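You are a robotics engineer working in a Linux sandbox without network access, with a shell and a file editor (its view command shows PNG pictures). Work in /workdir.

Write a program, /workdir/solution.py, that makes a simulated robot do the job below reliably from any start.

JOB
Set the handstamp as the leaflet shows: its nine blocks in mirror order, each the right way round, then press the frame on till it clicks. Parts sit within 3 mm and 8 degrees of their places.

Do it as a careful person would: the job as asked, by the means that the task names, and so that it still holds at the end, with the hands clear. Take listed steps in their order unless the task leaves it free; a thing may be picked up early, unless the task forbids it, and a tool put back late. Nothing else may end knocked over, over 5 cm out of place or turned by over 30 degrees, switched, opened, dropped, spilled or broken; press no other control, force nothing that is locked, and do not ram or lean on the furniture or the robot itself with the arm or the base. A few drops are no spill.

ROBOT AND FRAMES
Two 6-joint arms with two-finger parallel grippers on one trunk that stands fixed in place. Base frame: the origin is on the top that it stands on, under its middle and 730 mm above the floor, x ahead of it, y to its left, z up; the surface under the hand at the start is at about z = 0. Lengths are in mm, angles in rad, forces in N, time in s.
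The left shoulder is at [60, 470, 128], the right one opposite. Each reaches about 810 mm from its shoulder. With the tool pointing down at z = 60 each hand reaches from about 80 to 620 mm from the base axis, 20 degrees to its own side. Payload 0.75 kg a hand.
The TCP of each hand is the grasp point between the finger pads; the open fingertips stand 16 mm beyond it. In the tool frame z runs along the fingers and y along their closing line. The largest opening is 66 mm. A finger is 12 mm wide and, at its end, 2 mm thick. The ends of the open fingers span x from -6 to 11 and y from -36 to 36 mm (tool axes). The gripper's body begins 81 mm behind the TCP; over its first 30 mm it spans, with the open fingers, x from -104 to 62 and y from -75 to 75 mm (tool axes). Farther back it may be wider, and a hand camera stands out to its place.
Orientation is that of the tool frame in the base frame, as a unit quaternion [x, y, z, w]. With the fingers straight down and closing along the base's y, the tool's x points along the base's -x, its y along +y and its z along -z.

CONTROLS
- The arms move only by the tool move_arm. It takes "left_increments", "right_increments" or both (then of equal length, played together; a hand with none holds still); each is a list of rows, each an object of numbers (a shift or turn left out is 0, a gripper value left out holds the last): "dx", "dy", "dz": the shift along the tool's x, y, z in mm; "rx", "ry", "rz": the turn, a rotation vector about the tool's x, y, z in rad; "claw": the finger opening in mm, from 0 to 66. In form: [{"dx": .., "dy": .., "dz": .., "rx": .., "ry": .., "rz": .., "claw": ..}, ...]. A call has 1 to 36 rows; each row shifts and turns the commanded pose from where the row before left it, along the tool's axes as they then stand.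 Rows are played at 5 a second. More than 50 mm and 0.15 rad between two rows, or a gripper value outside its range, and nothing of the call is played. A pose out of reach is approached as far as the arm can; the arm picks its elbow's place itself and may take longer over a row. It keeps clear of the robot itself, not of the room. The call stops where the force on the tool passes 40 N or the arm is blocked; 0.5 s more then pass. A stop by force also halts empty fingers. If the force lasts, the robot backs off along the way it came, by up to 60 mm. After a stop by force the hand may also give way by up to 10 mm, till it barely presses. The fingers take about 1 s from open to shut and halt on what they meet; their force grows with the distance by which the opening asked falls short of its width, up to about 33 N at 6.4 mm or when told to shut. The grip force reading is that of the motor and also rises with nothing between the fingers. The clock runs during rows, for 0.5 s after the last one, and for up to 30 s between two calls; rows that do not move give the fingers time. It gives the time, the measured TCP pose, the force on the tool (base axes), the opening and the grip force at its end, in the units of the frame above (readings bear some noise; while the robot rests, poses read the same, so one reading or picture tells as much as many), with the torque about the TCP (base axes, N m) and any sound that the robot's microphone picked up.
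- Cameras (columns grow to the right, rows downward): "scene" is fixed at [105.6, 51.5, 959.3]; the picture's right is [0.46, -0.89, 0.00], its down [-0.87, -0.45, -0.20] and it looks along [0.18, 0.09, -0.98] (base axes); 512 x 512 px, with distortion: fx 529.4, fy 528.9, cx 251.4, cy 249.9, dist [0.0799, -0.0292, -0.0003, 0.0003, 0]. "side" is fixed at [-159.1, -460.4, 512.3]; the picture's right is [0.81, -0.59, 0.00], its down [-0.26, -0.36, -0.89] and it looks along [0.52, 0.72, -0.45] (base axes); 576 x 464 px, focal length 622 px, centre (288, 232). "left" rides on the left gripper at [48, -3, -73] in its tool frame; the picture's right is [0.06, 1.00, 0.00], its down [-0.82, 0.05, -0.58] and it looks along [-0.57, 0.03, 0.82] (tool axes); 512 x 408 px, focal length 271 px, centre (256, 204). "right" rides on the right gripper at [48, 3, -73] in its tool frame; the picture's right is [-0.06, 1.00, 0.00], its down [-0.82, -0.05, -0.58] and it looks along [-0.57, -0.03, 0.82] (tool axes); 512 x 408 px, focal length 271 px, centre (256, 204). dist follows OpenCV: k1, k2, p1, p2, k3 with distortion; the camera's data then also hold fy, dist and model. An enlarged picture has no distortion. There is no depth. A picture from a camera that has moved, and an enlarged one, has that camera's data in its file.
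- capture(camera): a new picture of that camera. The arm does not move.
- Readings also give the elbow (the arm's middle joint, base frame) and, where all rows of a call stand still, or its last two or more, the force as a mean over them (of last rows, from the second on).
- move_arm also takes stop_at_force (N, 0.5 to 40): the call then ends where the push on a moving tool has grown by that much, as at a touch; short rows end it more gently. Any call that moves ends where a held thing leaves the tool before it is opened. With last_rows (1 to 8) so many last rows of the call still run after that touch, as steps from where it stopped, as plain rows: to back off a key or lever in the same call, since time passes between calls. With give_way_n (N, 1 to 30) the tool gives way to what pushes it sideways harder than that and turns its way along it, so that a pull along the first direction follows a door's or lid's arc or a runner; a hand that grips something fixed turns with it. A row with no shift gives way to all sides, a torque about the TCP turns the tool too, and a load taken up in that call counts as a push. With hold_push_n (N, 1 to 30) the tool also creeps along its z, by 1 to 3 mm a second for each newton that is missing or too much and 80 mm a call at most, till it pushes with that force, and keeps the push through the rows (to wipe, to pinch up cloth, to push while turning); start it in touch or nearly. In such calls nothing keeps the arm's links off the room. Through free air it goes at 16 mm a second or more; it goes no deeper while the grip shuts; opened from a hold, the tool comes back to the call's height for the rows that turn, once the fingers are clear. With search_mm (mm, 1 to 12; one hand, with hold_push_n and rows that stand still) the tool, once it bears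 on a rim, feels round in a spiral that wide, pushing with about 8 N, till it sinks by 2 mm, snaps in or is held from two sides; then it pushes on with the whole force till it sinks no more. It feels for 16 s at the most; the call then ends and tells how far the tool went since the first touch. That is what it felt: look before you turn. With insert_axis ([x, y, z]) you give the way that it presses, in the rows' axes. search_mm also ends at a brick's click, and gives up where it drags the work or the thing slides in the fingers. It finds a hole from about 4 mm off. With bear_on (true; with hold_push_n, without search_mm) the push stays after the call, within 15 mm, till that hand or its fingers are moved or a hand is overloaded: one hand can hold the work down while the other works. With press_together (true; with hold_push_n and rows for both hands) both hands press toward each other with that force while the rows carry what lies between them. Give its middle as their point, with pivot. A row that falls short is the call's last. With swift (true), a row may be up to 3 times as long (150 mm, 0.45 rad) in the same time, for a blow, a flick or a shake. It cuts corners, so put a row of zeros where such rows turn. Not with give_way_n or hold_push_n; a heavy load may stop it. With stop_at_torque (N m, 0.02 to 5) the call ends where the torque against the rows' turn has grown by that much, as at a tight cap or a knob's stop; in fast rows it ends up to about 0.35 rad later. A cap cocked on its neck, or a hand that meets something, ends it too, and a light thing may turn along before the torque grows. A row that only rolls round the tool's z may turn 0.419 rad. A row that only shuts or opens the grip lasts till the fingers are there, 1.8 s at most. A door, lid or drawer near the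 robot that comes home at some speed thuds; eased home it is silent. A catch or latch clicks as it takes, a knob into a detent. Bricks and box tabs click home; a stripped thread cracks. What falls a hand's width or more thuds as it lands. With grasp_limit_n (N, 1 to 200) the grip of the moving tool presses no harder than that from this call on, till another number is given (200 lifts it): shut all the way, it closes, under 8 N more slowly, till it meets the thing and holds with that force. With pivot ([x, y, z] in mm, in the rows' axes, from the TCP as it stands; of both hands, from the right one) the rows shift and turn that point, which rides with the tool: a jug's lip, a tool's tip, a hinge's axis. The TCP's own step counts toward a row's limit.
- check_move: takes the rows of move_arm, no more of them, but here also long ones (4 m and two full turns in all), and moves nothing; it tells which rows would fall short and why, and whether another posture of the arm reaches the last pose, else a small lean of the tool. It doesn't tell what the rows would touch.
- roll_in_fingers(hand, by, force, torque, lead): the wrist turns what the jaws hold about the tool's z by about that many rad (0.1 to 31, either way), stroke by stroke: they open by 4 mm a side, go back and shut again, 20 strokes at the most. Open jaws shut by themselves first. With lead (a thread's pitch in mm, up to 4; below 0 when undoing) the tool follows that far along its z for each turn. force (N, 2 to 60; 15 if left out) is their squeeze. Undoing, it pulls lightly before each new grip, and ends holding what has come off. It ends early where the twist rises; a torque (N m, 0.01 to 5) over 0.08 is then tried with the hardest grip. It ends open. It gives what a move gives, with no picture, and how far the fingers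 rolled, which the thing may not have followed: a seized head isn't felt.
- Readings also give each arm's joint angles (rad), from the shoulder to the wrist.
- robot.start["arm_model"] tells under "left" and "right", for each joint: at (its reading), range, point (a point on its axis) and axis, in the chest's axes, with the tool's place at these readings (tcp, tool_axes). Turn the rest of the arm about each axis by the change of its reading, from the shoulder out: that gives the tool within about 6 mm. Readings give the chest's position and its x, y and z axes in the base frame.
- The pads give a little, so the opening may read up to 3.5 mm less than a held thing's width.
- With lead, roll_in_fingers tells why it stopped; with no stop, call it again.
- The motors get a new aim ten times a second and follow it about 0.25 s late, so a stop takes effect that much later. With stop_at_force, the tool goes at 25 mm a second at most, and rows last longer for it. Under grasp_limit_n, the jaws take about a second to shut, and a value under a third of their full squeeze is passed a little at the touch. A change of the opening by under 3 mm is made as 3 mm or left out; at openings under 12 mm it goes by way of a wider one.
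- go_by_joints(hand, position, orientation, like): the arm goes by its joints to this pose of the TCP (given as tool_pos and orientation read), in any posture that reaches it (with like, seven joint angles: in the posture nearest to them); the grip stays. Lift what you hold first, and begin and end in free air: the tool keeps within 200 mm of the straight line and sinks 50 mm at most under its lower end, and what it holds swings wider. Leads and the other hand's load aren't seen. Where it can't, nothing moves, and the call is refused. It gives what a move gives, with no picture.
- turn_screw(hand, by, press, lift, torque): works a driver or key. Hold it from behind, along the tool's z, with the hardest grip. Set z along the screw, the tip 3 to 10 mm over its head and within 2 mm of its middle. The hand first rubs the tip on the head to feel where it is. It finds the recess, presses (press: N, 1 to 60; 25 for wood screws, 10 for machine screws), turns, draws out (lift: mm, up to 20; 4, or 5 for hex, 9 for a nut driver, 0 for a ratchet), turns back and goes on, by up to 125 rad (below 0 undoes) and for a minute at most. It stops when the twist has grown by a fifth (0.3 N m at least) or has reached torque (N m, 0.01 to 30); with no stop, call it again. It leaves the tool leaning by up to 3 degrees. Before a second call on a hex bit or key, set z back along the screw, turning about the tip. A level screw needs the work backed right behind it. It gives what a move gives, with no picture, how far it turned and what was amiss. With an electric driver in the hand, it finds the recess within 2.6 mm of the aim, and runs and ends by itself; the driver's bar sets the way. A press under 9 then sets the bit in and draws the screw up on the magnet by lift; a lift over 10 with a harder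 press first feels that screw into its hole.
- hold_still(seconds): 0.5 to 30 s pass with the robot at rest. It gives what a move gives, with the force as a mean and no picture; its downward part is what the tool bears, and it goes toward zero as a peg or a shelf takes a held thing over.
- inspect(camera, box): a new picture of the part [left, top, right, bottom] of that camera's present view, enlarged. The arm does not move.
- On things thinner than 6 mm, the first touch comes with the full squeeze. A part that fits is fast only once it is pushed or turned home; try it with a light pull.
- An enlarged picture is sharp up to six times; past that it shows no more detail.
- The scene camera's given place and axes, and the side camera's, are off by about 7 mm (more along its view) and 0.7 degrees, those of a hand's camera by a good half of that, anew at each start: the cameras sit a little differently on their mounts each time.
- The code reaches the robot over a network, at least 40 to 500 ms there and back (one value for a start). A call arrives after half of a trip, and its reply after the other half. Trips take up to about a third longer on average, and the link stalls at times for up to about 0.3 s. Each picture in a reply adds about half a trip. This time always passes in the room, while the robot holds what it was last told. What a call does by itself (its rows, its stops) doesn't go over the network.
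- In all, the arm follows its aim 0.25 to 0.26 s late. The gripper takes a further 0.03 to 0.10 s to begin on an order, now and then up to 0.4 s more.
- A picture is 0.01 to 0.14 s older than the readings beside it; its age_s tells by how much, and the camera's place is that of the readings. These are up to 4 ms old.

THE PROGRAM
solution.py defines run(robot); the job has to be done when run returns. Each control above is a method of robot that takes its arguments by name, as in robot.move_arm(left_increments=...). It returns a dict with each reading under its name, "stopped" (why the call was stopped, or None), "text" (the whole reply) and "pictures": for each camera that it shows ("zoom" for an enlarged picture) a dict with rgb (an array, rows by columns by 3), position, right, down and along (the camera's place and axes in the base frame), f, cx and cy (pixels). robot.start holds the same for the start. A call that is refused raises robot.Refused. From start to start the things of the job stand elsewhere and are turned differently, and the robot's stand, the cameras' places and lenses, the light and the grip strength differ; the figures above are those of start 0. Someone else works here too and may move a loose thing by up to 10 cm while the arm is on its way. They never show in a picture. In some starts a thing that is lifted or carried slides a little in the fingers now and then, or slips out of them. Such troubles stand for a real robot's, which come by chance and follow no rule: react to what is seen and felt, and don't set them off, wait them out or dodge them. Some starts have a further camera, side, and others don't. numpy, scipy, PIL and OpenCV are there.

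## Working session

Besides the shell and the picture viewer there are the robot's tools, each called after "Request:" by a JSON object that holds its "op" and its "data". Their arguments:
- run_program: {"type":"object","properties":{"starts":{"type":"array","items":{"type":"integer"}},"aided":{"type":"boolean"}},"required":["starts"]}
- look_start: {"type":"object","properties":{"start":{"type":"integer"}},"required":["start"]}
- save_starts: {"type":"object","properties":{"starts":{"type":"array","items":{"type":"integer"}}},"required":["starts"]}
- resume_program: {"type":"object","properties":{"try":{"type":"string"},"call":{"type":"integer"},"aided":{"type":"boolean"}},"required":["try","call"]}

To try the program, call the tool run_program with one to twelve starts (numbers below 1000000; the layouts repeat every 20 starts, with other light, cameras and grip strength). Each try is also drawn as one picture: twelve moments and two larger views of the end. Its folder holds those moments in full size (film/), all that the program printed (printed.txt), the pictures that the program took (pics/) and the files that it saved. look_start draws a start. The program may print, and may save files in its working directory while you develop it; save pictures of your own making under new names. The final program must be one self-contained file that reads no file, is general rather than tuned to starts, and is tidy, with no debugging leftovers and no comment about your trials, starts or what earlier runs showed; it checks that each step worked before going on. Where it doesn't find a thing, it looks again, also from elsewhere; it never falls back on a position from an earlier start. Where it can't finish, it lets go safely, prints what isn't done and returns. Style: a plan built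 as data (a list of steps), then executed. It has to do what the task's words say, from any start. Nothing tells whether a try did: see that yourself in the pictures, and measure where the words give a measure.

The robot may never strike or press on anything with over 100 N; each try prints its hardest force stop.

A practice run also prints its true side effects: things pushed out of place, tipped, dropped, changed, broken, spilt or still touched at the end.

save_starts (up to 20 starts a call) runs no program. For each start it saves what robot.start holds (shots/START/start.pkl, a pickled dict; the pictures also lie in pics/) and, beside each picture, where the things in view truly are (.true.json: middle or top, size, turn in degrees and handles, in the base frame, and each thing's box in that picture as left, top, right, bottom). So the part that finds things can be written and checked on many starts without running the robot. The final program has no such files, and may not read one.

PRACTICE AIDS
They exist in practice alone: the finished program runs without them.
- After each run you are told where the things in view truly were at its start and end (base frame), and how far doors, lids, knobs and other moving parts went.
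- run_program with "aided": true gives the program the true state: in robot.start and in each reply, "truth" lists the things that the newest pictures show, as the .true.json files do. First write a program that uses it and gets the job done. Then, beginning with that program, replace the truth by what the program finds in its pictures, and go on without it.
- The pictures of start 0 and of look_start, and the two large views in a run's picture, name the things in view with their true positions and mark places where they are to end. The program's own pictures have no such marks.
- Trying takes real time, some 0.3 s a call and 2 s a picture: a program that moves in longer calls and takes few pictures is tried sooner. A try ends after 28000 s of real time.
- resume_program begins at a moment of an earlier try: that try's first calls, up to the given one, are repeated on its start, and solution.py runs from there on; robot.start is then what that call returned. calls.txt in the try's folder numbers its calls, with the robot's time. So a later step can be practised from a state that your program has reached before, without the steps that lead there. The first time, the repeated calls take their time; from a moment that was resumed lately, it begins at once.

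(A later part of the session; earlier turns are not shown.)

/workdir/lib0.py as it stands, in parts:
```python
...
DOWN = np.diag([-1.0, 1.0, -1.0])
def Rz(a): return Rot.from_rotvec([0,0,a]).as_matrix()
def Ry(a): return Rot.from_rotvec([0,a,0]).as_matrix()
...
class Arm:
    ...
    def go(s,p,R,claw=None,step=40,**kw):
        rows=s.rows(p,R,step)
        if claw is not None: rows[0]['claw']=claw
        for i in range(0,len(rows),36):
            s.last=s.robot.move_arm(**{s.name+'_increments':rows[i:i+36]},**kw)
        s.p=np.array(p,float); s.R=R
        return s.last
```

```bash
cd /workdir; ls runs/002_start1 runs/002_start1/*/; cat runs/002_start1/calls.txt; head -30 runs/002_start1/printed.txt; cat > mont.py <<'EOF'
import sys,cv2,numpy as np
def mont(files,out,cols=3,size=512):
    ims=[]
    for f in files:
        i=cv2.imread(f) if isinstance(f,str) else f
        s=size/max(i.shape[:2]); i=cv2.resize(i,None,fx=s,fy=s,interpolation=cv2.INTER_AREA if s<1 else cv2.INTER_CUBIC)
        ims.append(i)
    H=max(i.shape[0] for i in ims);W=max(i.shape[1] for i in ims)
    g=[]
    for i,f in zip(ims,files):
        c=np.zeros((H,W,3),np.uint8);c[:i.shape[0],:i.shape[1]]=i
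        if isinstance(f,str): cv2.putText(c,f.split('/')[-1][:-4],(2,12),0,0.45,(0,255,255),1)
        g.append(c)
    while len(g)%cols: g.append(np.zeros((H,W,3),np.uint8))
    cv2.imwrite(out,np.vstack([np.hstack(g[k:k+cols]) for k in range(0,len(g),cols)]))
if __name__=='__main__':
    mont(sys.argv[4:],sys.argv[1],int(sys.argv[2]),int(sys.argv[3]))
EOF
python3 mont.py v/a.png 3 600 $(ls runs/002_start1/pics/*zoom*.png | head -6)
python3 mont.py v/b.png 3 600 $(ls runs/002_start1/pics/*.png | tail -6)
```

```text
runs/002_start1:
calls.txt
film
film.png
pics
printed.txt
solution.py

runs/002_start1/film/:
00_0s.png
01_0s.png
02_5s.png
03_5s.png
04_5s.png
05_5s.png
06_11s.png
07_11s.png
08_11s.png
09_11s.png
10_11s.png
11_11s.png

runs/002_start1/pics/:
000_left.json
000_left.png
000_right.json
000_right.png
000_scene.json
000_scene.png
000_side.json
000_side.png
003_zoom.json
003_zoom.png
004_zoom.json
004_zoom.png
005_zoom.json
005_zoom.png
006_zoom.json
006_zoom.png
008_zoom.json
008_zoom.png
009_zoom.json
009_zoom.png
010_zoom.json
010_zoom.png
012_right.json
012_right.png
013_zoom.json
013_zoom.png
016_right.json
016_right.png
017_zoom.json
017_zoom.png
1 2.2 s move_arm
2 3.7 s move_arm
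3 4.0 s inspect
4 4.4 s inspect
5 4.7 s inspect
6 5.1 s inspect
7 5.5 s inspect
8 5.9 s inspect
9 6.2 s inspect
10 8.1 s move_arm
11 8.3 s capture
12 8.7 s inspect
13 10.6 s move_arm
14 10.8 s capture
15 11.2 s inspect
clock: 2.2
left_tool_pos: [301.8, 330.9, 249.3]
left_orientation: [0.0, 1.0, -0.001, -0.005]
left_ft_force: [4.2, -2.5, 2.0]
left_ft_torque: [0.07, 0.07, 0.02]
left_grip_width: 65.9
left_finger_force: 0.0
left_joint angles: [0.517, -0.258, 0.0, 1.777, 0.007, 1.632, 0.518]
left_elbow: [44.0, 479.0, 433.0]
right_tool_pos: [291.4, -201.9, 308.6]
right_orientation: [-0.001, 1.0, -0.002, -0.003]
right_ft_force: [0.7, 0.1, 0.5]
right_ft_torque: [-0.05, 0.01, -0.04]
right_grip_width: 65.9
right_finger_force: 0.0
right_joint angles: [0.857, 0.024, 0.0, 1.269, 0.002, 1.855, 0.855]
right_elbow: [104.0, -419.0, 426.1]
left joints allow a turn about the tool's z of: [3.491, -2.443]
chest position: [-0.1, 0.0, 128.1]
chest axes: [[1.0, 0.0, 0.0], [0.0, 1.0, 0.0], [0.0, 0.0, 1.0]] []
clock: 3.7
left_tool_pos: [301.6, 331.5, 249.1]
left_orientation: [0.001, 1.0, -0.002, -0.005]
left_ft_force: [3.3, -1.8, 1.5]
left_ft_torque: [0.07, 0.07, -0.01]
left_grip_width: 65.9
left_finger_force: 0.1
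left_joint angles: [0.515, -0.26, 0.0, 1.778, 0.009, 1.63, 0.513]
left_elbow: [43.0, 480.0, 432.9]
right_tool_pos: [302.1, -328.2, 248.9]
```

View /workdir/v/a.png

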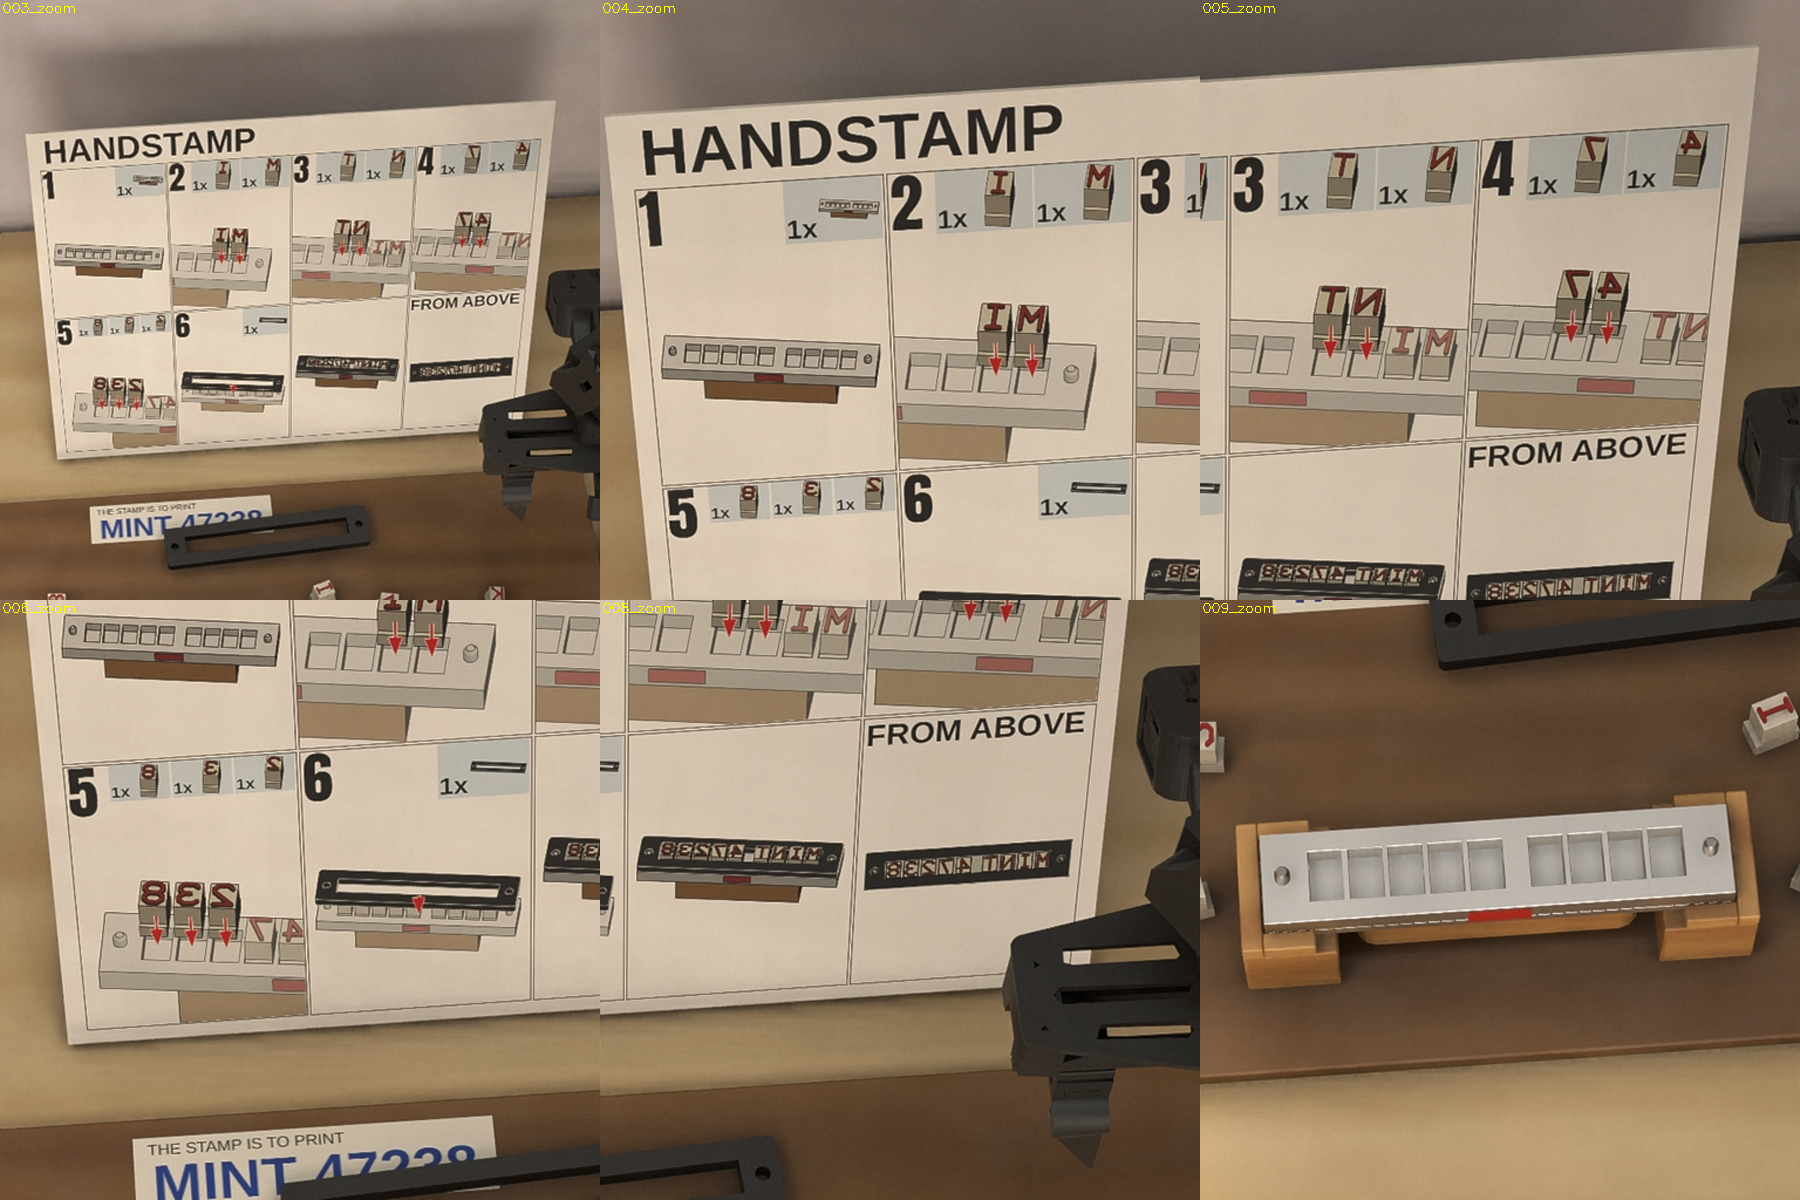

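View /workdir/v/b.png

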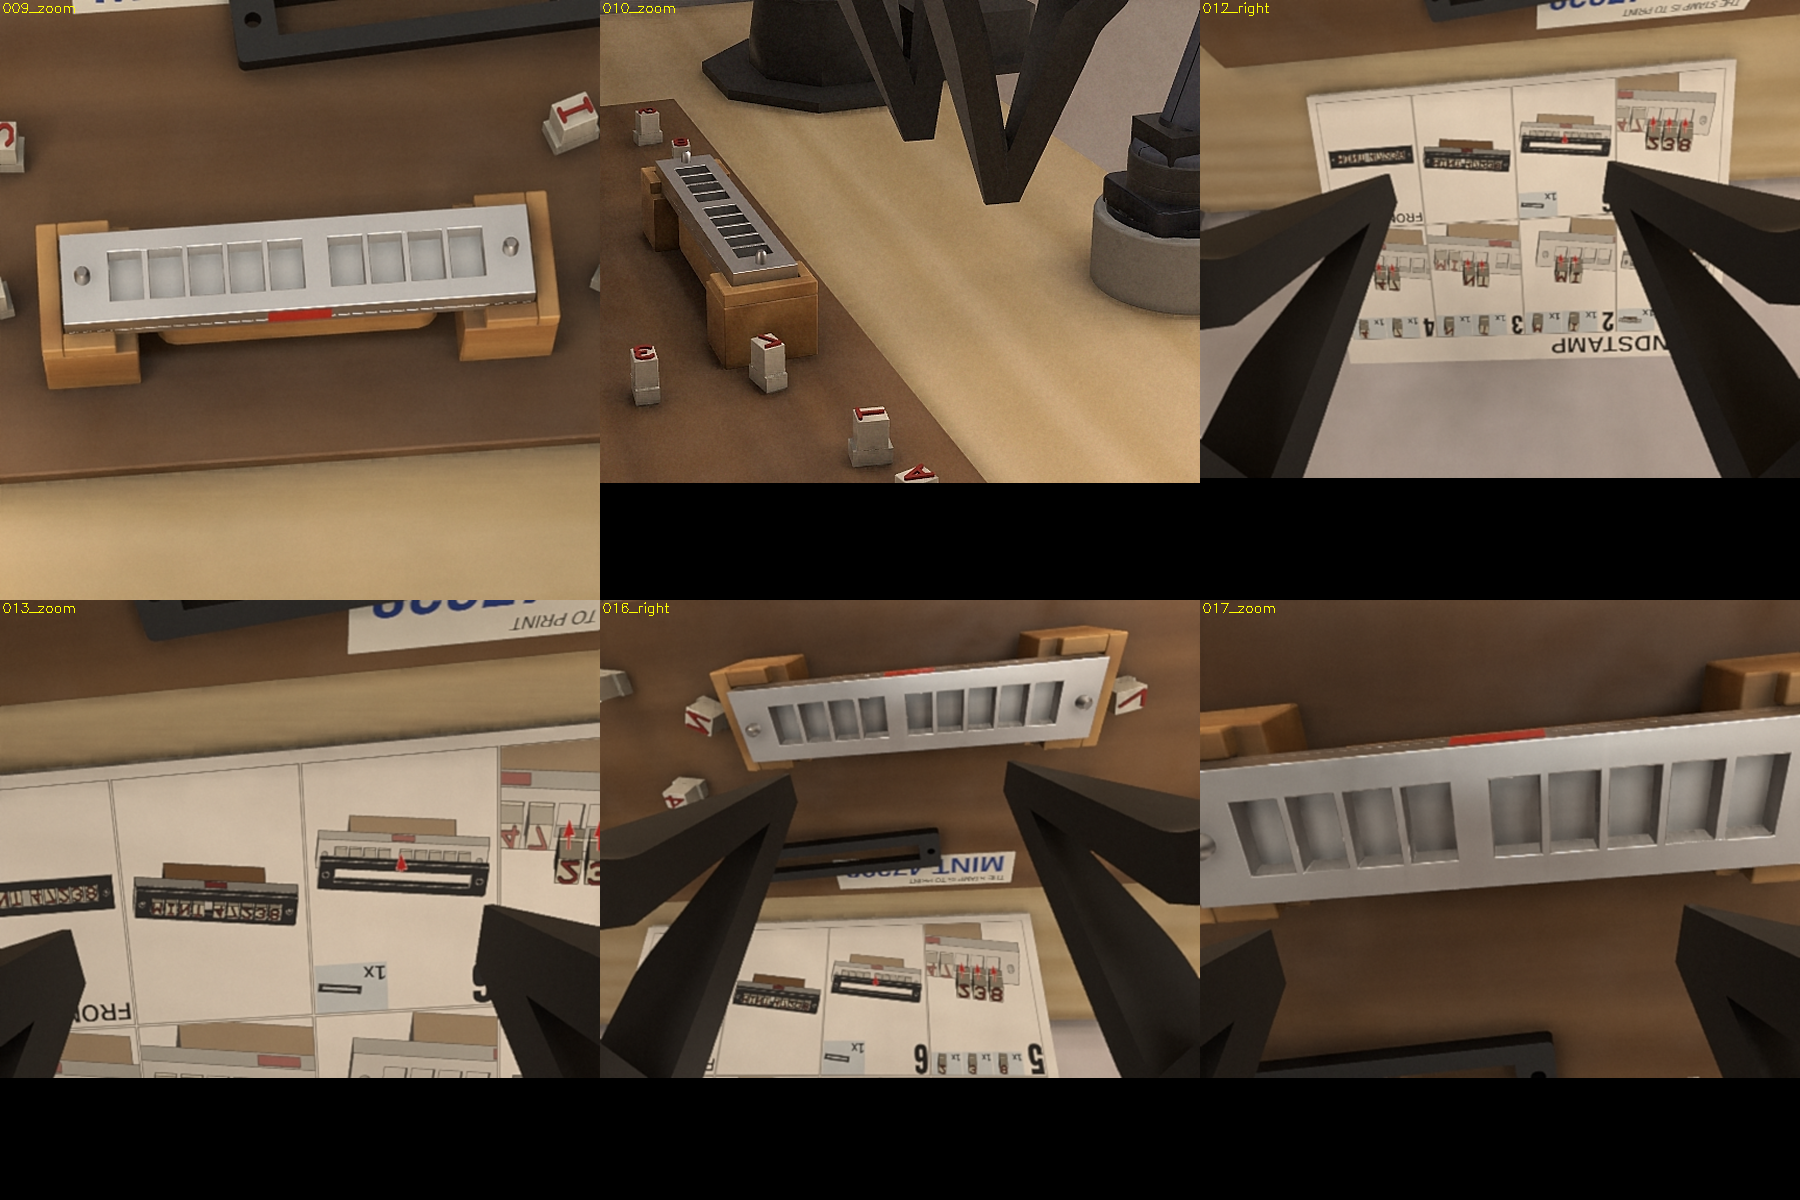

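```bash
cd /workdir; cat lib0.py > solution.py; cat >> solution.py <<'EOF'
def proj(pic,P):
    d=np.array(P,float)-pic['position']
    z=d@pic['along']
    return np.array([pic['cx']+pic['f']*(d@pic['right'])/z,pic['cy']+pic['f']*(d@pic['down'])/z])
def zoom(robot,cam,c,half,W=512,H=408):
    hx=half; hy=half*H/W
    x=min(max(c[0],hx),W-hx); y=min(max(c[1],hy),H-hy)
    return robot.inspect(camera=cam,box=[int(x-hx),int(y-hy),int(x+hx),int(y+hy)])
def run(robot):
    T={t['name']:t for t in robot.start['truth']}
    print(robot.start['truth'])
    L=Arm(robot,'left'); R=Arm(robot,'right')
    r=L.go([300,330,250],DOWN)
    r=R.go([300,-330,250],DOWN)
    h=np.array(T['type holder']['centre'])
    # camera looking straight down on the holder
    r=R.go([h[0]-10,h[1],110],Ry(0.6)@DOWN); print(r['text'])
    r=robot.capture(camera='right'); print(r.get('truth'))
    pic=r['pictures']['right']
    for dy in (-65,0,65):
        zoom(robot,'right',proj(pic,[h[0],h[1]+dy,60]),80)
    r=R.go([h[0],h[1],100],Rz(np.pi/2)@DOWN); print(r['text'])
    r=robot.capture(camera='right')
    zoom(robot,'right',[256,160],100)
    r=R.go([h[0],h[1],100],Rz(np.pi/2)@DOWN,claw=15); print(r['text'])
    r=robot.capture(camera='right')
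    zoom(robot,'right',[256,190],70)
    robot.capture(camera='side')
    p=robot.start['pictures']['side']
    zoom(robot,'side',proj(p,[h[0],h[1],90]),60,576,464)
    r=R.go([h[0],h[1],130],DOWN,claw=66); print(r['text'])
    b=np.array(T['letter i block']['centre']); yaw=np.radians(T['letter i block']['yaw'])
    r=R.go([b[0],b[1],130],Rz(yaw+np.pi)@DOWN); print(r['text'])
    r=R.go([b[0],b[1],65],Rz(yaw+np.pi)@DOWN); print(r['text'])
    r=robot.capture(camera='right')
    pic=r['pictures']['right']
    zoom(robot,'right',proj(pic,b),70)
    b=np.array(T['retaining frame']['centre'])
    r=R.go([b[0]-20,b[1],90],DOWN); print(r['text'])
    r=robot.capture(camera='right')
    pic=r['pictures']['right']
    zoom(robot,'right',proj(pic,b+[0,70,0]),70)
    zoom(robot,'right',proj(pic,b+[0,-70,0]),70)
EOF
```

```text
(no output)
```

Request:
{"op": "run_program", "data": {"starts": [1], "aided": true}}

```text
start 1: the program ran to its end; ended at 24 s after 24 calls; force stops 0; side effects: none; picture: runs/003_start1/film.png
truly, at the start (base frame, mm): letter m block middle [407.0, 123.0, 23.0], turned -130.0 degrees; letter i block middle [336.0, -175.0, 23.0], turned -161.0 degrees; letter n block middle [271.0, -187.0, 23.0], turned -31.0 degrees; letter t block middle [255.0, 145.0, 23.0], turned -99.0 degrees; figure four block middle [322.0, -229.0, 23.0], turned -10.0 degrees; figure seven block middle [279.0, 60.0, 23.0], turned 12.0 degrees; figure two block middle [320.0, 200.0, 23.0], turned -80.0 degrees; figure three block middle [342.0, 52.0, 23.0], turned 176.0 degrees; figure eight block middle [248.0, -245.0, 23.0], turned 171.0 degrees; retaining frame middle [397.0, -133.0, 15.0], turned 94.0 degrees; type holder middle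 [270.0, -60.0, 40.0], turned -90.0 degrees; letter a block middle [255.0, 200.0, 23.0], turned -76.0 degrees; type board middle [330.0, -60.0, 27.0], turned -90.0 degrees; letter k block middle [320.0, -320.0, 23.0], turned -96.0 degrees; figure six block middle [255.0, -320.0, 23.0], turned -83.0 degrees; handstamp leaflet middle [589.0, -163.0, 133.0], turned -90.0 degrees
truly, at the end (base frame, mm): letter m block middle [407.0, 123.0, 23.0], turned -130.0 degrees; letter i block middle [336.0, -175.0, 23.0], turned -161.0 degrees; letter n block middle [271.0, -187.0, 23.0], turned -31.0 degrees; letter t block middle [255.0, 145.0, 23.0], turned -99.0 degrees; figure four block middle [322.0, -229.0, 23.0], turned -10.0 degrees; figure seven block middle [279.0, 60.0, 23.0], turned 12.0 degrees; figure two block middle [320.0, 200.0, 23.0], turned -80.0 degrees; figure three block middle [342.0, 52.0, 23.0], turned 176.0 degrees; figure eight block middle [248.0, -245.0, 23.0], turned 171.0 degrees; retaining frame middle [397.0, -133.0, 15.0], turned 94.0 degrees; type board middle [330.0, -60.0, 27.0], turned -90.0 degrees; type holder middle [270.0, -60.0, 40.0], turned -90.0 degrees; handstamp leaflet middle [589.0, -163.0, 133.0], turned -90.0 degrees; letter k block middle [320.0, -320.0, 23.0], turned -96.0 degrees; figure six block middle [255.0, -320.0, 23.0], turned -83.0 degrees; letter a block middle [255.0, 200.0, 23.0], turned -76.0 degrees
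]
right joints allow a turn about the tool's z of: [1.92, -4.014]
chest position: [-0.1, 0.0, 128.1]
chest axes: [[1.0, 0.0, 0.0], [0.0, 1.0, 0.0], [0.0, 0.0, 1.0]]
clock: 19.2
left_tool_pos: [300.8, 332.1, 249.3]
left_orientation: [0.0, 1.0, -0.003, -0.003]
left_ft_force: [2.0, -1.5, 0.6]
left_ft_torque: [0.06, 0.04, 0.04]
left_grip_width: 65.9
left_finger_force: 0.1
left_joint angles: [0.513, -0.265, 0.0, 1.784, 0.009, 1.628, 0.513]
left_elbow: [41.9, 479.9, 433.0]
right_tool_pos: [337.6, -170.6, 122.5]
right_orientation: [-0.164, 0.986, -0.008, -0.009]
right_ft_force: [4.4, 4.4, 0.7]
right_ft_torque: [-0.1, 0.09, 0.03]
right_grip_width: 65.9
right_finger_force: 0.1
right_joint angles: [0.824, 0.227, 0.0, 1.63, 0.0, 1.311, 0.492]
right_elbow: [144.8, -378.1, 406.9]
right joints allow a turn about the tool's z of: [2.443, -3.491]
chest position: [-0.1, 0.0, 128.1]
chest axes: [[1.0, 0.0, 0.0], [0.0, 1.0, 0.0], [0.0, 0.0, 1.0]]
clock: 20.4
left_tool_pos: [300.8, 332.1, 249.4]
left_orientation: [0.0, 1.0, -0.003, -0.003]
left_ft_force: [1.8, -0.9, -0.1]
left_ft_torque: [0.02, 0.01, 0.01]
left_grip_width: 65.9
left_finger_force: 0.0
left_joint angles: [0.513, -0.265, 0.0, 1.784, 0.009, 1.628, 0.513]
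left_elbow: [40.9, 480.0, 432.8]
right_tool_pos: [337.3, -171.6, 71.9]
right_orientation: [-0.163, 0.987, 0.003, 0.004]
right_ft_force: [0.2, 0.9, 1.0]
right_ft_torque: [-0.08, 0.11, -0.05]
right_grip_width: 65.9
right_finger_force: 0.1
right_joint angles: [0.822, 0.262, 0.0, 1.761, 0.002, 1.108, 0.492]
right_elbow: [151.9, -371.2, 402.1]
right joints allow a turn about the tool's z of: [2.443, -3.491]
chest position: [-0.1, 0.0, 128.1]
chest axes: [[1.0, 0.0, 0.0], [0.0, 1.0, 0.0], [0.0, 0.0, 1.0]]
clock: 22.5
left_tool_pos: [300.7, 332.2, 249.4]
left_orientation: [0.0, 1.0, -0.003, -0.003]
left_ft_force: [1.6, -1.2, 0.7]
left_ft_torque: [0.04, 0.02, 0.02]
left_grip_width: 65.9
left_finger_force: 0.1
left_joint angles: [0.513, -0.265, 0.0, 1.784, 0.009, 1.628, 0.513]
left_elbow: [41.0, 481.1, 433.0]
right_tool_pos: [375.7, -133.0, 91.5]
right_orientation: [-0.004, 1.0, 0.002, 0.002]
right_ft_force: [-3.9, -3.8, -0.9]
right_ft_torque: [0.11, -0.03, -0.01]
right_grip_width: 65.9
right_finger_force: 0.1
right_joint angles: [0.817, 0.41, 0.0, 1.459, 0.002, 1.267, 0.808]
right_elbow: [179.1, -343.1, 378.9]
right joints allow a turn about the tool's z of: [2.094, -3.84]
chest position: [-0.1, 0.0, 128.1]
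chest axes: [[1.0, 0.0, 0.0], [0.0, 1.0, 0.0], [0.0, 0.0, 1.0]]
```

```bash
cd /workdir; ls runs/003_start1/pics/*.png; head -c 600 runs/003_start1/printed.txt; F=$(ls runs/003_start1/pics/*.png | grep -v 000_); python3 mont.py v/a.png 3 600 $(echo "$F" | head -6); python3 mont.py v/b.png 3 600 $(echo "$F" | tail -n +7)
```

```text
runs/003_start1/pics/000_left.png
runs/003_start1/pics/000_right.png
runs/003_start1/pics/000_scene.png
runs/003_start1/pics/000_side.png
runs/003_start1/pics/005_right.png
runs/003_start1/pics/006_zoom.png
runs/003_start1/pics/007_zoom.png
runs/003_start1/pics/008_zoom.png
runs/003_start1/pics/010_right.png
runs/003_start1/pics/011_zoom.png
runs/003_start1/pics/014_right.png
runs/003_start1/pics/015_zoom.png
runs/003_start1/pics/016_side.png
runs/003_start1/pics/017_zoom.png
runs/003_start1/pics/022_right.png
runs/003_start1/pics/023_zoom.png
runs/003_start1/pics/025_right.png
runs/003_start1/pics/027_zoom.png
runs/003_start1/pics/028_zoom.png
[{'name': 'letter m block', 'centre': [407.0, 123.0, 23.0], 'size': [12.0, 19.0, 26.0], 'yaw': -130.0, 'tilt': 0, 'foot_top_z': [10.0, 37.0]}, {'name': 'letter i block', 'centre': [336.0, -175.0, 23.0], 'size': [12.0, 19.0, 26.0], 'yaw': -161.0, 'tilt': 0, 'foot_top_z': [10.0, 37.0]}, {'name': 'letter n block', 'centre': [271.0, -187.0, 23.0], 'size': [12.0, 19.0, 26.0], 'yaw': -31.0, 'tilt': 0, 'foot_top_z': [10.0, 37.0]}, {'name': 'letter t block', 'centre': [255.0, 145.0, 23.0], 'size': [12.0, 19.0, 26.0], 'yaw': -99.0, 'tilt': 0, 'foot_top_z': [10.0, 37.0]}, {'name': 'figure four block', '
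```

View /workdir/v/a.png

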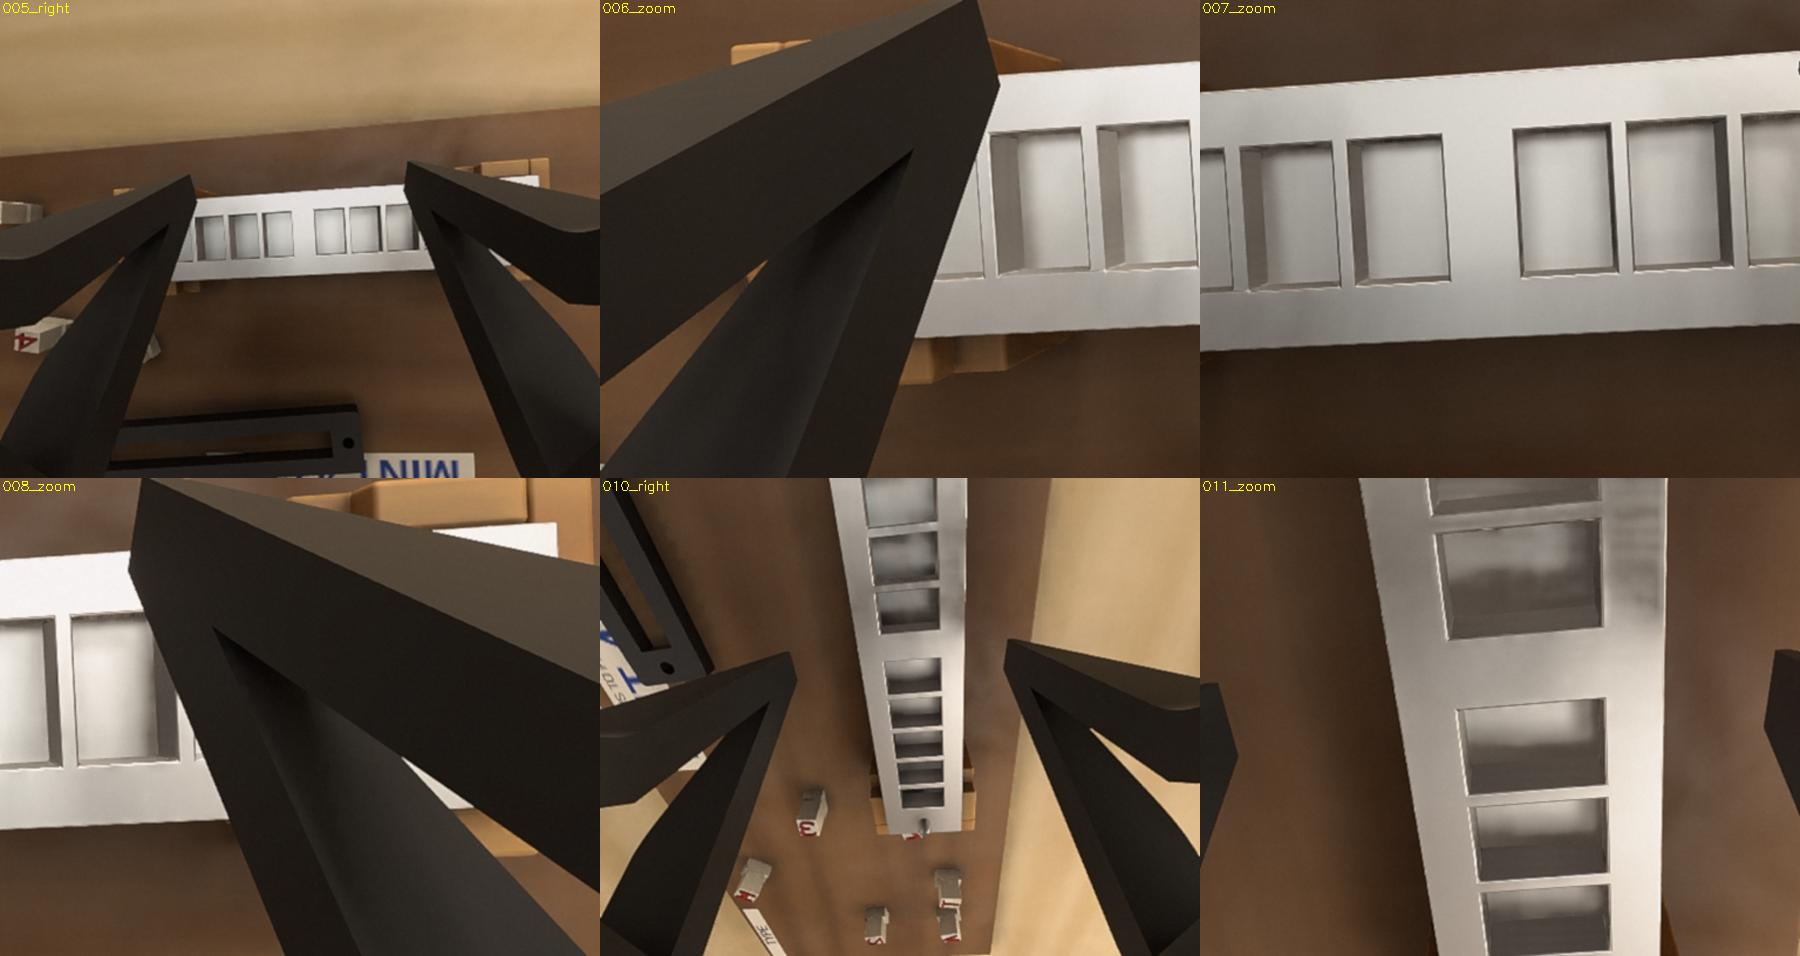

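View /workdir/v/b.png

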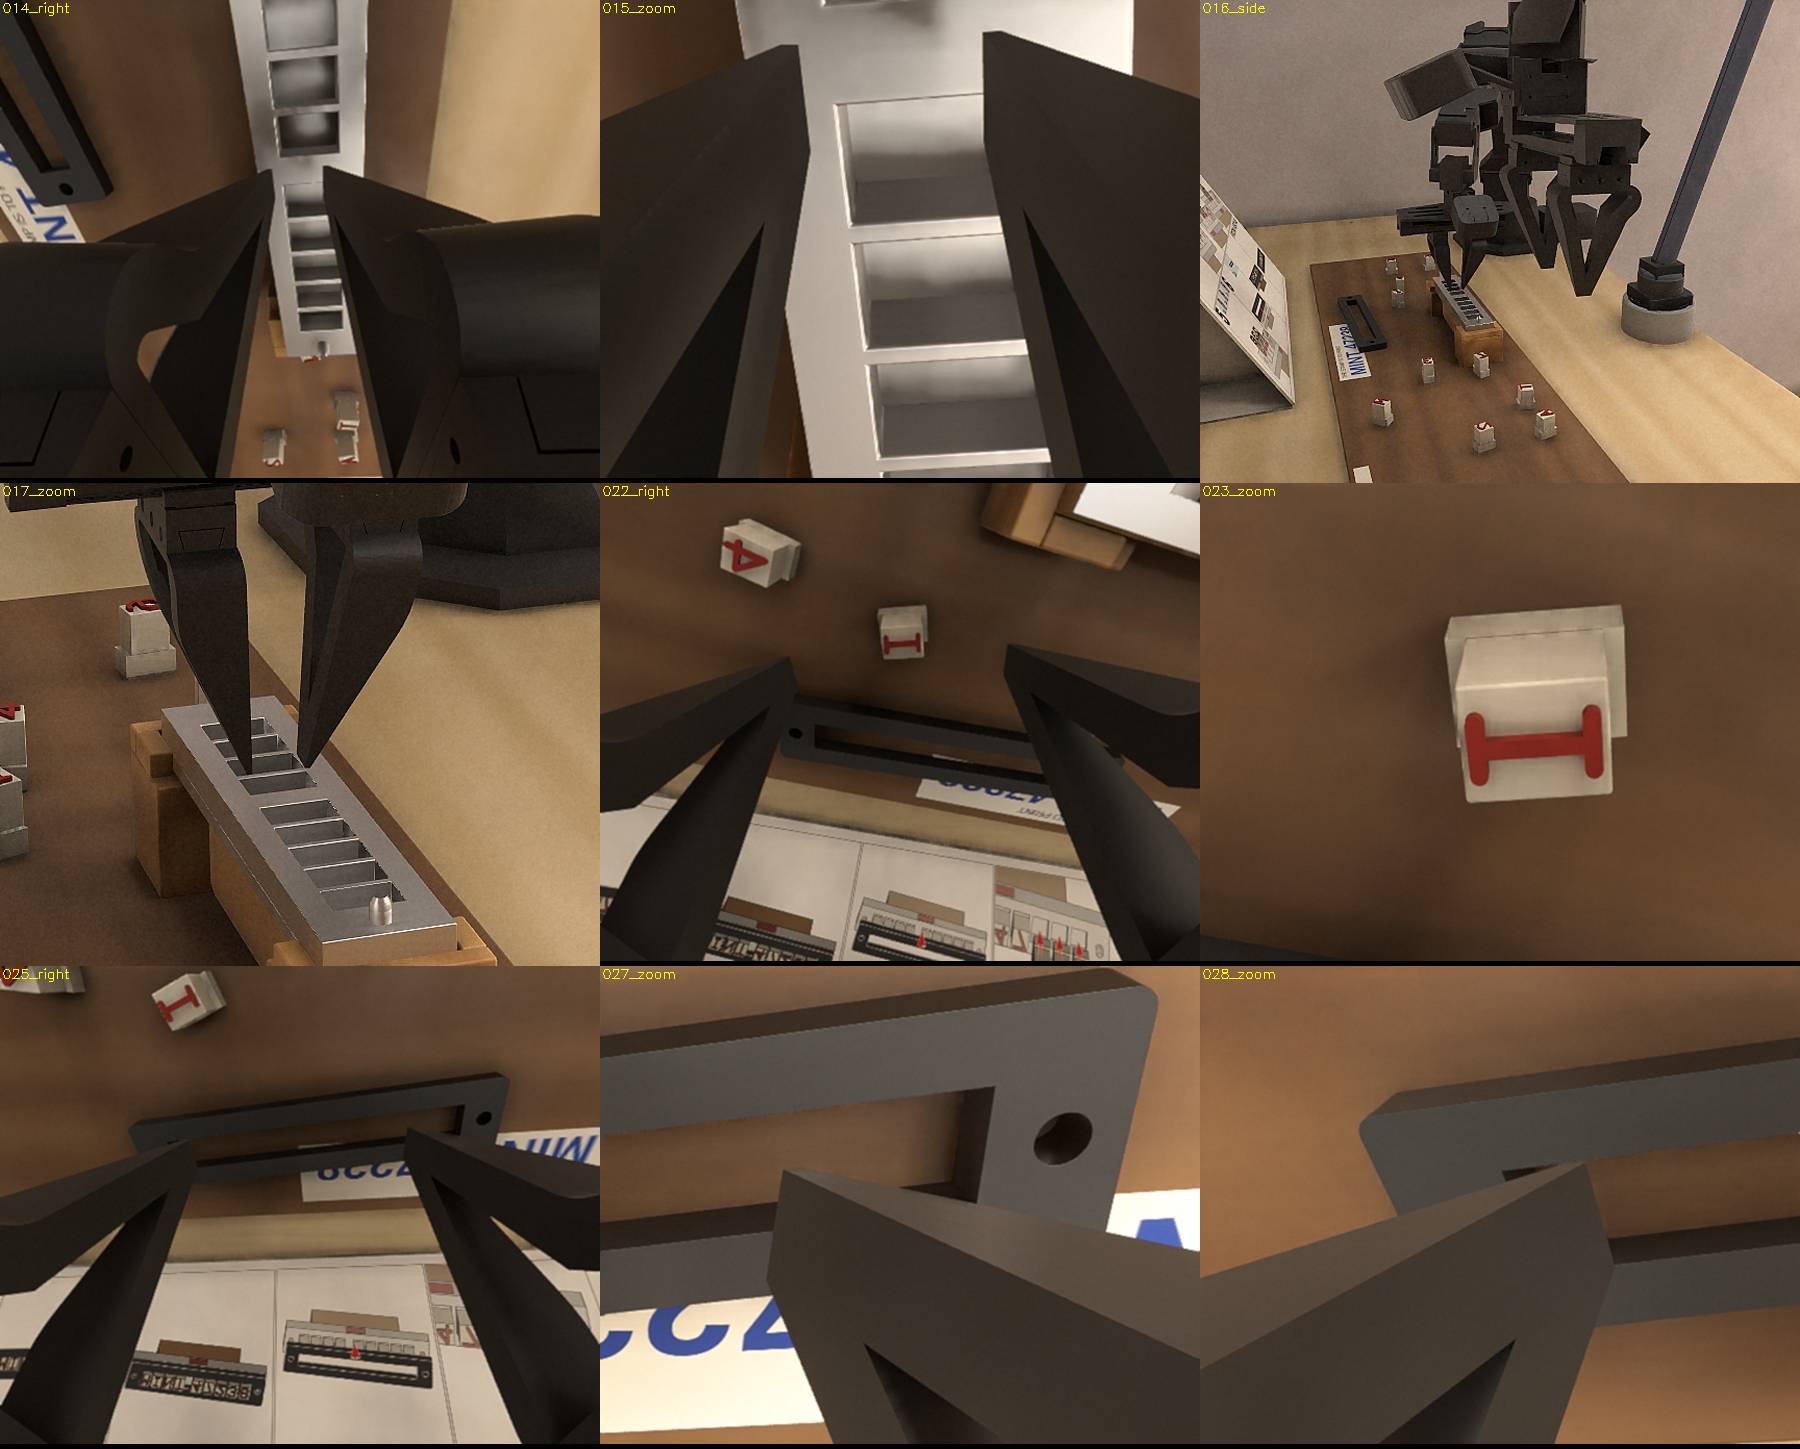

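```bash
cd /workdir; python3 -c "
import pickle,numpy as np
for s in range(20):
    d=pickle.load(open(f'shots/{s}/start.pkl','rb'))
    print(s,[(c,p['rgb'].shape[:2],p['f'],p.get('model')) for c,p in d['pictures'].items()], d['pictures']['side']['position'] if 'side' in d['pictures'] else None, d['chest position'])
"
cat lib0.py > solution.py; cat >> solution.py <<'EOF'
def run(robot):
    log=[]
    def rec(tag,A):
        r={k:v for k,v in A.last.items() if k not in('pictures','truth')}
        log.append((tag,A.name,A.p.copy(),A.R.copy(),r))
    R=Arm(robot,'right')
    L=Arm(robot,'left')
    L.go([300,330,250],DOWN)
    R0=Rz(np.pi/2)@DOWN
    p0=np.array([270,-100,110.])
    R.go(p0,R0,claw=15); rec('init',R)
    for i in range(4):
        R.last=robot.hold_still(seconds=1); rec('hold',R)
    for ax in range(3):
        for sgn,n in ((1,12),(-1,24),(1,12)):
            for i in range(n):
                p=R.p.copy(); p[ax]+=sgn*1.0
                R.go(p,R0); rec(f'step{ax}',R)
    for i in range(4):
        R.last=robot.hold_still(seconds=2); rec('hold',R)
    rng=np.random.default_rng(0)
    for i in range(20):
        R.go(p0+rng.normal(size=3)*12*[1,1,0.5],R0); rec('rand',R)
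        R.last=robot.hold_still(seconds=1); rec('hold',R)
    pickle.dump((log,robot.start['arm_model']),open('log.pkl','wb'))
EOF
```

```text
0 [('scene', (512, 512), 529.4, 'radial'), ('right', (408, 512), 270.7, None), ('left', (408, 512), 270.7, None), ('side', (464, 576), 622.5, None)] [-159.1 -460.4  512.3] [-0.1, -0.2, 128.1]
1 [('scene', (512, 512), 691.0, 'radial'), ('right', (408, 512), 270.7, None), ('left', (408, 512), 270.7, None), ('side', (464, 576), 619.8, None)] [483.7 719.8 395.4] [-0.1, 0.0, 128.1]
2 [('scene', (512, 512), 632.2, 'radial'), ('right', (408, 512), 270.7, None), ('left', (408, 512), 270.7, None), ('side', (464, 576), 637.4, None)] [-278.3  652.3  514.3] [-0.1, 0.2, 128.1]
3 [('scene', (512, 512), 506.7, 'radial'), ('right', (408, 512), 270.7, None), ('left', (408, 512), 270.7, None), ('side', (464, 576), 607.2, None)] [-334.2  488.1  496.5] [0.1, 0.1, 127.9]
4 [('scene', (512, 512), 563.6, 'radial'), ('right', (408, 512), 270.7, None), ('left', (408, 512), 270.7, None), ('side', (464, 576), 637.4, None)] [-352.6  606.2  397.8] [-0.0, 0.1, 128.0]
5 [('scene', (512, 512), 590.9, 'radial'), ('right', (408, 512), 270.7, None), ('left', (408, 512), 270.7, None), ('side', (464, 576), 637.4, None)] [-314.1  609.8  535. ] [-0.0, -0.1, 128.0]
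6 [('scene', (512, 512), 691.0, 'radial'), ('right', (408, 512), 270.7, None), ('left', (408, 512), 270.7, None), ('side', (464, 576), 611.5, None)] [-305.8 -510.9  397.7] [-0.0, 0.1, 128.1]
7 [('scene', (512, 512), 691.0, 'radial'), ('right', (408, 512), 270.7, None), ('left', (408, 512), 270.7, None), ('side', (464, 576), 637.4, None)] [ 323.1 1165.5  502. ] [-0.2, -0.1, 128.0]
8 [('scene', (512, 512), 554.0, 'radial'), ('right', (408, 512), 270.7, None), ('left', (408, 512), 270.7, None), ('side', (464, 576), 637.4, None)] [228.4 806.2 401.9] [0.1, 0.1, 128.0]
9 [('scene', (512, 512), 497.5, 'radial'), ('right', (408, 512), 270.7, None), ('left', (408, 512), 270.7, None), ('side', (464, 576), 566.4, None)] [288.7 803.1 372.4] [0.2, 0.0, 127.9]
10 [('scene', (512, 512), 500.7, 'radial'), ('right', (408, 512), 270.7, None), ('left', (408, 512), 270.7, None), ('side', (464, 576), 637.4, None)] [-323.9  611.2  431.1] [-0.0, -0.1, 128.1]
11 [('scene', (512, 512), 492.1, 'radial'), ('right', (408, 512), 270.7, None), ('left', (408, 512), 270.7, None), ('side', (464, 576), 595.9, None)] [-172.7 -562.7  497.2] [-0.1, 0.1, 128.2]
12 [('scene', (512, 512), 492.7, 'radial'), ('right', (408, 512), 270.7, None), ('left', (408, 512), 270.7, None), ('side', (464, 576), 637.4, None)] [-300.7  618.7  431. ] [-0.1, 0.0, 128.0]
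13 [('scene', (512, 512), 557.1, 'radial'), ('right', (408, 512), 270.7, None), ('left', (408, 512), 270.7, None), ('side', (464, 576), 637.4, None)] [141.  703.7 352.7] [-0.1, -0.1, 127.9]
14 [('scene', (512, 512), 481.2, 'radial'), ('right', (408, 512), 270.7, None), ('left', (408, 512), 270.7, None), ('side', (464, 576), 594.3, None)] [313.2 778.6 490.9] [-0.0, -0.1, 128.0]
15 [('scene', (512, 512), 691.0, 'radial'), ('right', (408, 512), 270.7, None), ('left', (408, 512), 270.7, None), ('side', (464, 576), 637.4, None)] [-278.1  645.5  406.9] [-0.0, -0.0, 128.0]
16 [('scene', (512, 512), 491.9, 'radial'), ('right', (408, 512), 270.7, None), ('left', (408, 512), 270.7, None), ('side', (464, 576), 637.4, None)] [ 27.  775.1 374.1] [-0.1, 0.1, 127.9]
17 [('scene', (512, 512), 454.3, 'radial'), ('right', (408, 512), 270.7, None), ('left', (408, 512), 270.7, None), ('side', (464, 576), 607.7, None)] [-232.2 -569.3  503. ] [0.2, -0.1, 127.9]
18 [('scene', (512, 512), 495.4, 'radial'), ('right', (408, 512), 270.7, None), ('left', (408, 512), 270.7, None), ('side', (464, 576), 637.4, None)] [-312.3  649.2  405. ] [0.1, -0.0, 128.0]
19 [('scene', (512, 512), 539.5, 'radial'), ('right', (408, 512), 270.7, None), ('left', (408, 512), 270.7, None), ('side', (464, 576), 600.6, None)] [265.8 819.3 436.7] [0.1, -0.1, 127.9]
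```

Request:
{"op": "run_program", "data": {"starts": [1]}}

```text
start 1: the program ran to its end; ended at 215 s after 194 calls; force stops 0; side effects: none; picture: runs/004_start1/film.png
truly, at the start (base frame, mm): letter m block middle [407.0, 123.0, 23.0], turned -130.0 degrees; letter i block middle [336.0, -175.0, 23.0], turned -161.0 degrees; letter n block middle [271.0, -187.0, 23.0], turned -31.0 degrees; letter t block middle [255.0, 145.0, 23.0], turned -99.0 degrees; figure four block middle [322.0, -229.0, 23.0], turned -10.0 degrees; figure seven block middle [279.0, 60.0, 23.0], turned 12.0 degrees; figure two block middle [320.0, 200.0, 23.0], turned -80.0 degrees; figure three block middle [342.0, 52.0, 23.0], turned 176.0 degrees; figure eight block middle [248.0, -245.0, 23.0], turned 171.0 degrees; retaining frame middle [397.0, -133.0, 15.0], turned 94.0 degrees; type holder middle [270.0, -60.0, 40.0], turned -90.0 degrees; letter a block middle [255.0, 200.0, 23.0], turned -76.0 degrees; type board middle [330.0, -60.0, 27.0], turned -90.0 degrees; letter k block middle [320.0, -320.0, 23.0], turned -96.0 degrees; figure six block middle [255.0, -320.0, 23.0], turned -83.0 degrees; handstamp leaflet middle [589.0, -163.0, 133.0], turned -90.0 degrees
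truly, at the end (base frame, mm): letter m block middle [407.0, 123.0, 23.0], turned -130.0 degrees; letter i block middle [336.0, -175.0, 23.0], turned -161.0 degrees; letter n block middle [271.0, -187.0, 23.0], turned -31.0 degrees; letter t block middle [255.0, 145.0, 23.0], turned -99.0 degrees; figure four block middle [322.0, -229.0, 23.0], turned -10.0 degrees; figure seven block middle [279.0, 60.0, 23.0], turned 12.0 degrees; figure two block middle [320.0, 200.0, 23.0], turned -80.0 degrees; figure three block middle [342.0, 52.0, 23.0], turned 176.0 degrees; figure eight block middle [248.0, -245.0, 23.0], turned 171.0 degrees; retaining frame middle [397.0, -133.0, 15.0], turned 94.0 degrees; type holder middle [270.0, -60.0, 40.0], turned -90.0 degrees; type board middle [330.0, -60.0, 27.0], turned -90.0 degrees; figure six block middle [255.0, -320.0, 23.0], turned -83.0 degrees; letter k block middle [320.0, -320.0, 23.0], turned -96.0 degrees; letter a block middle [255.0, 200.0, 23.0], turned -76.0 degrees; handstamp leaflet middle [589.0, -163.0, 133.0], turned -90.0 degrees
```

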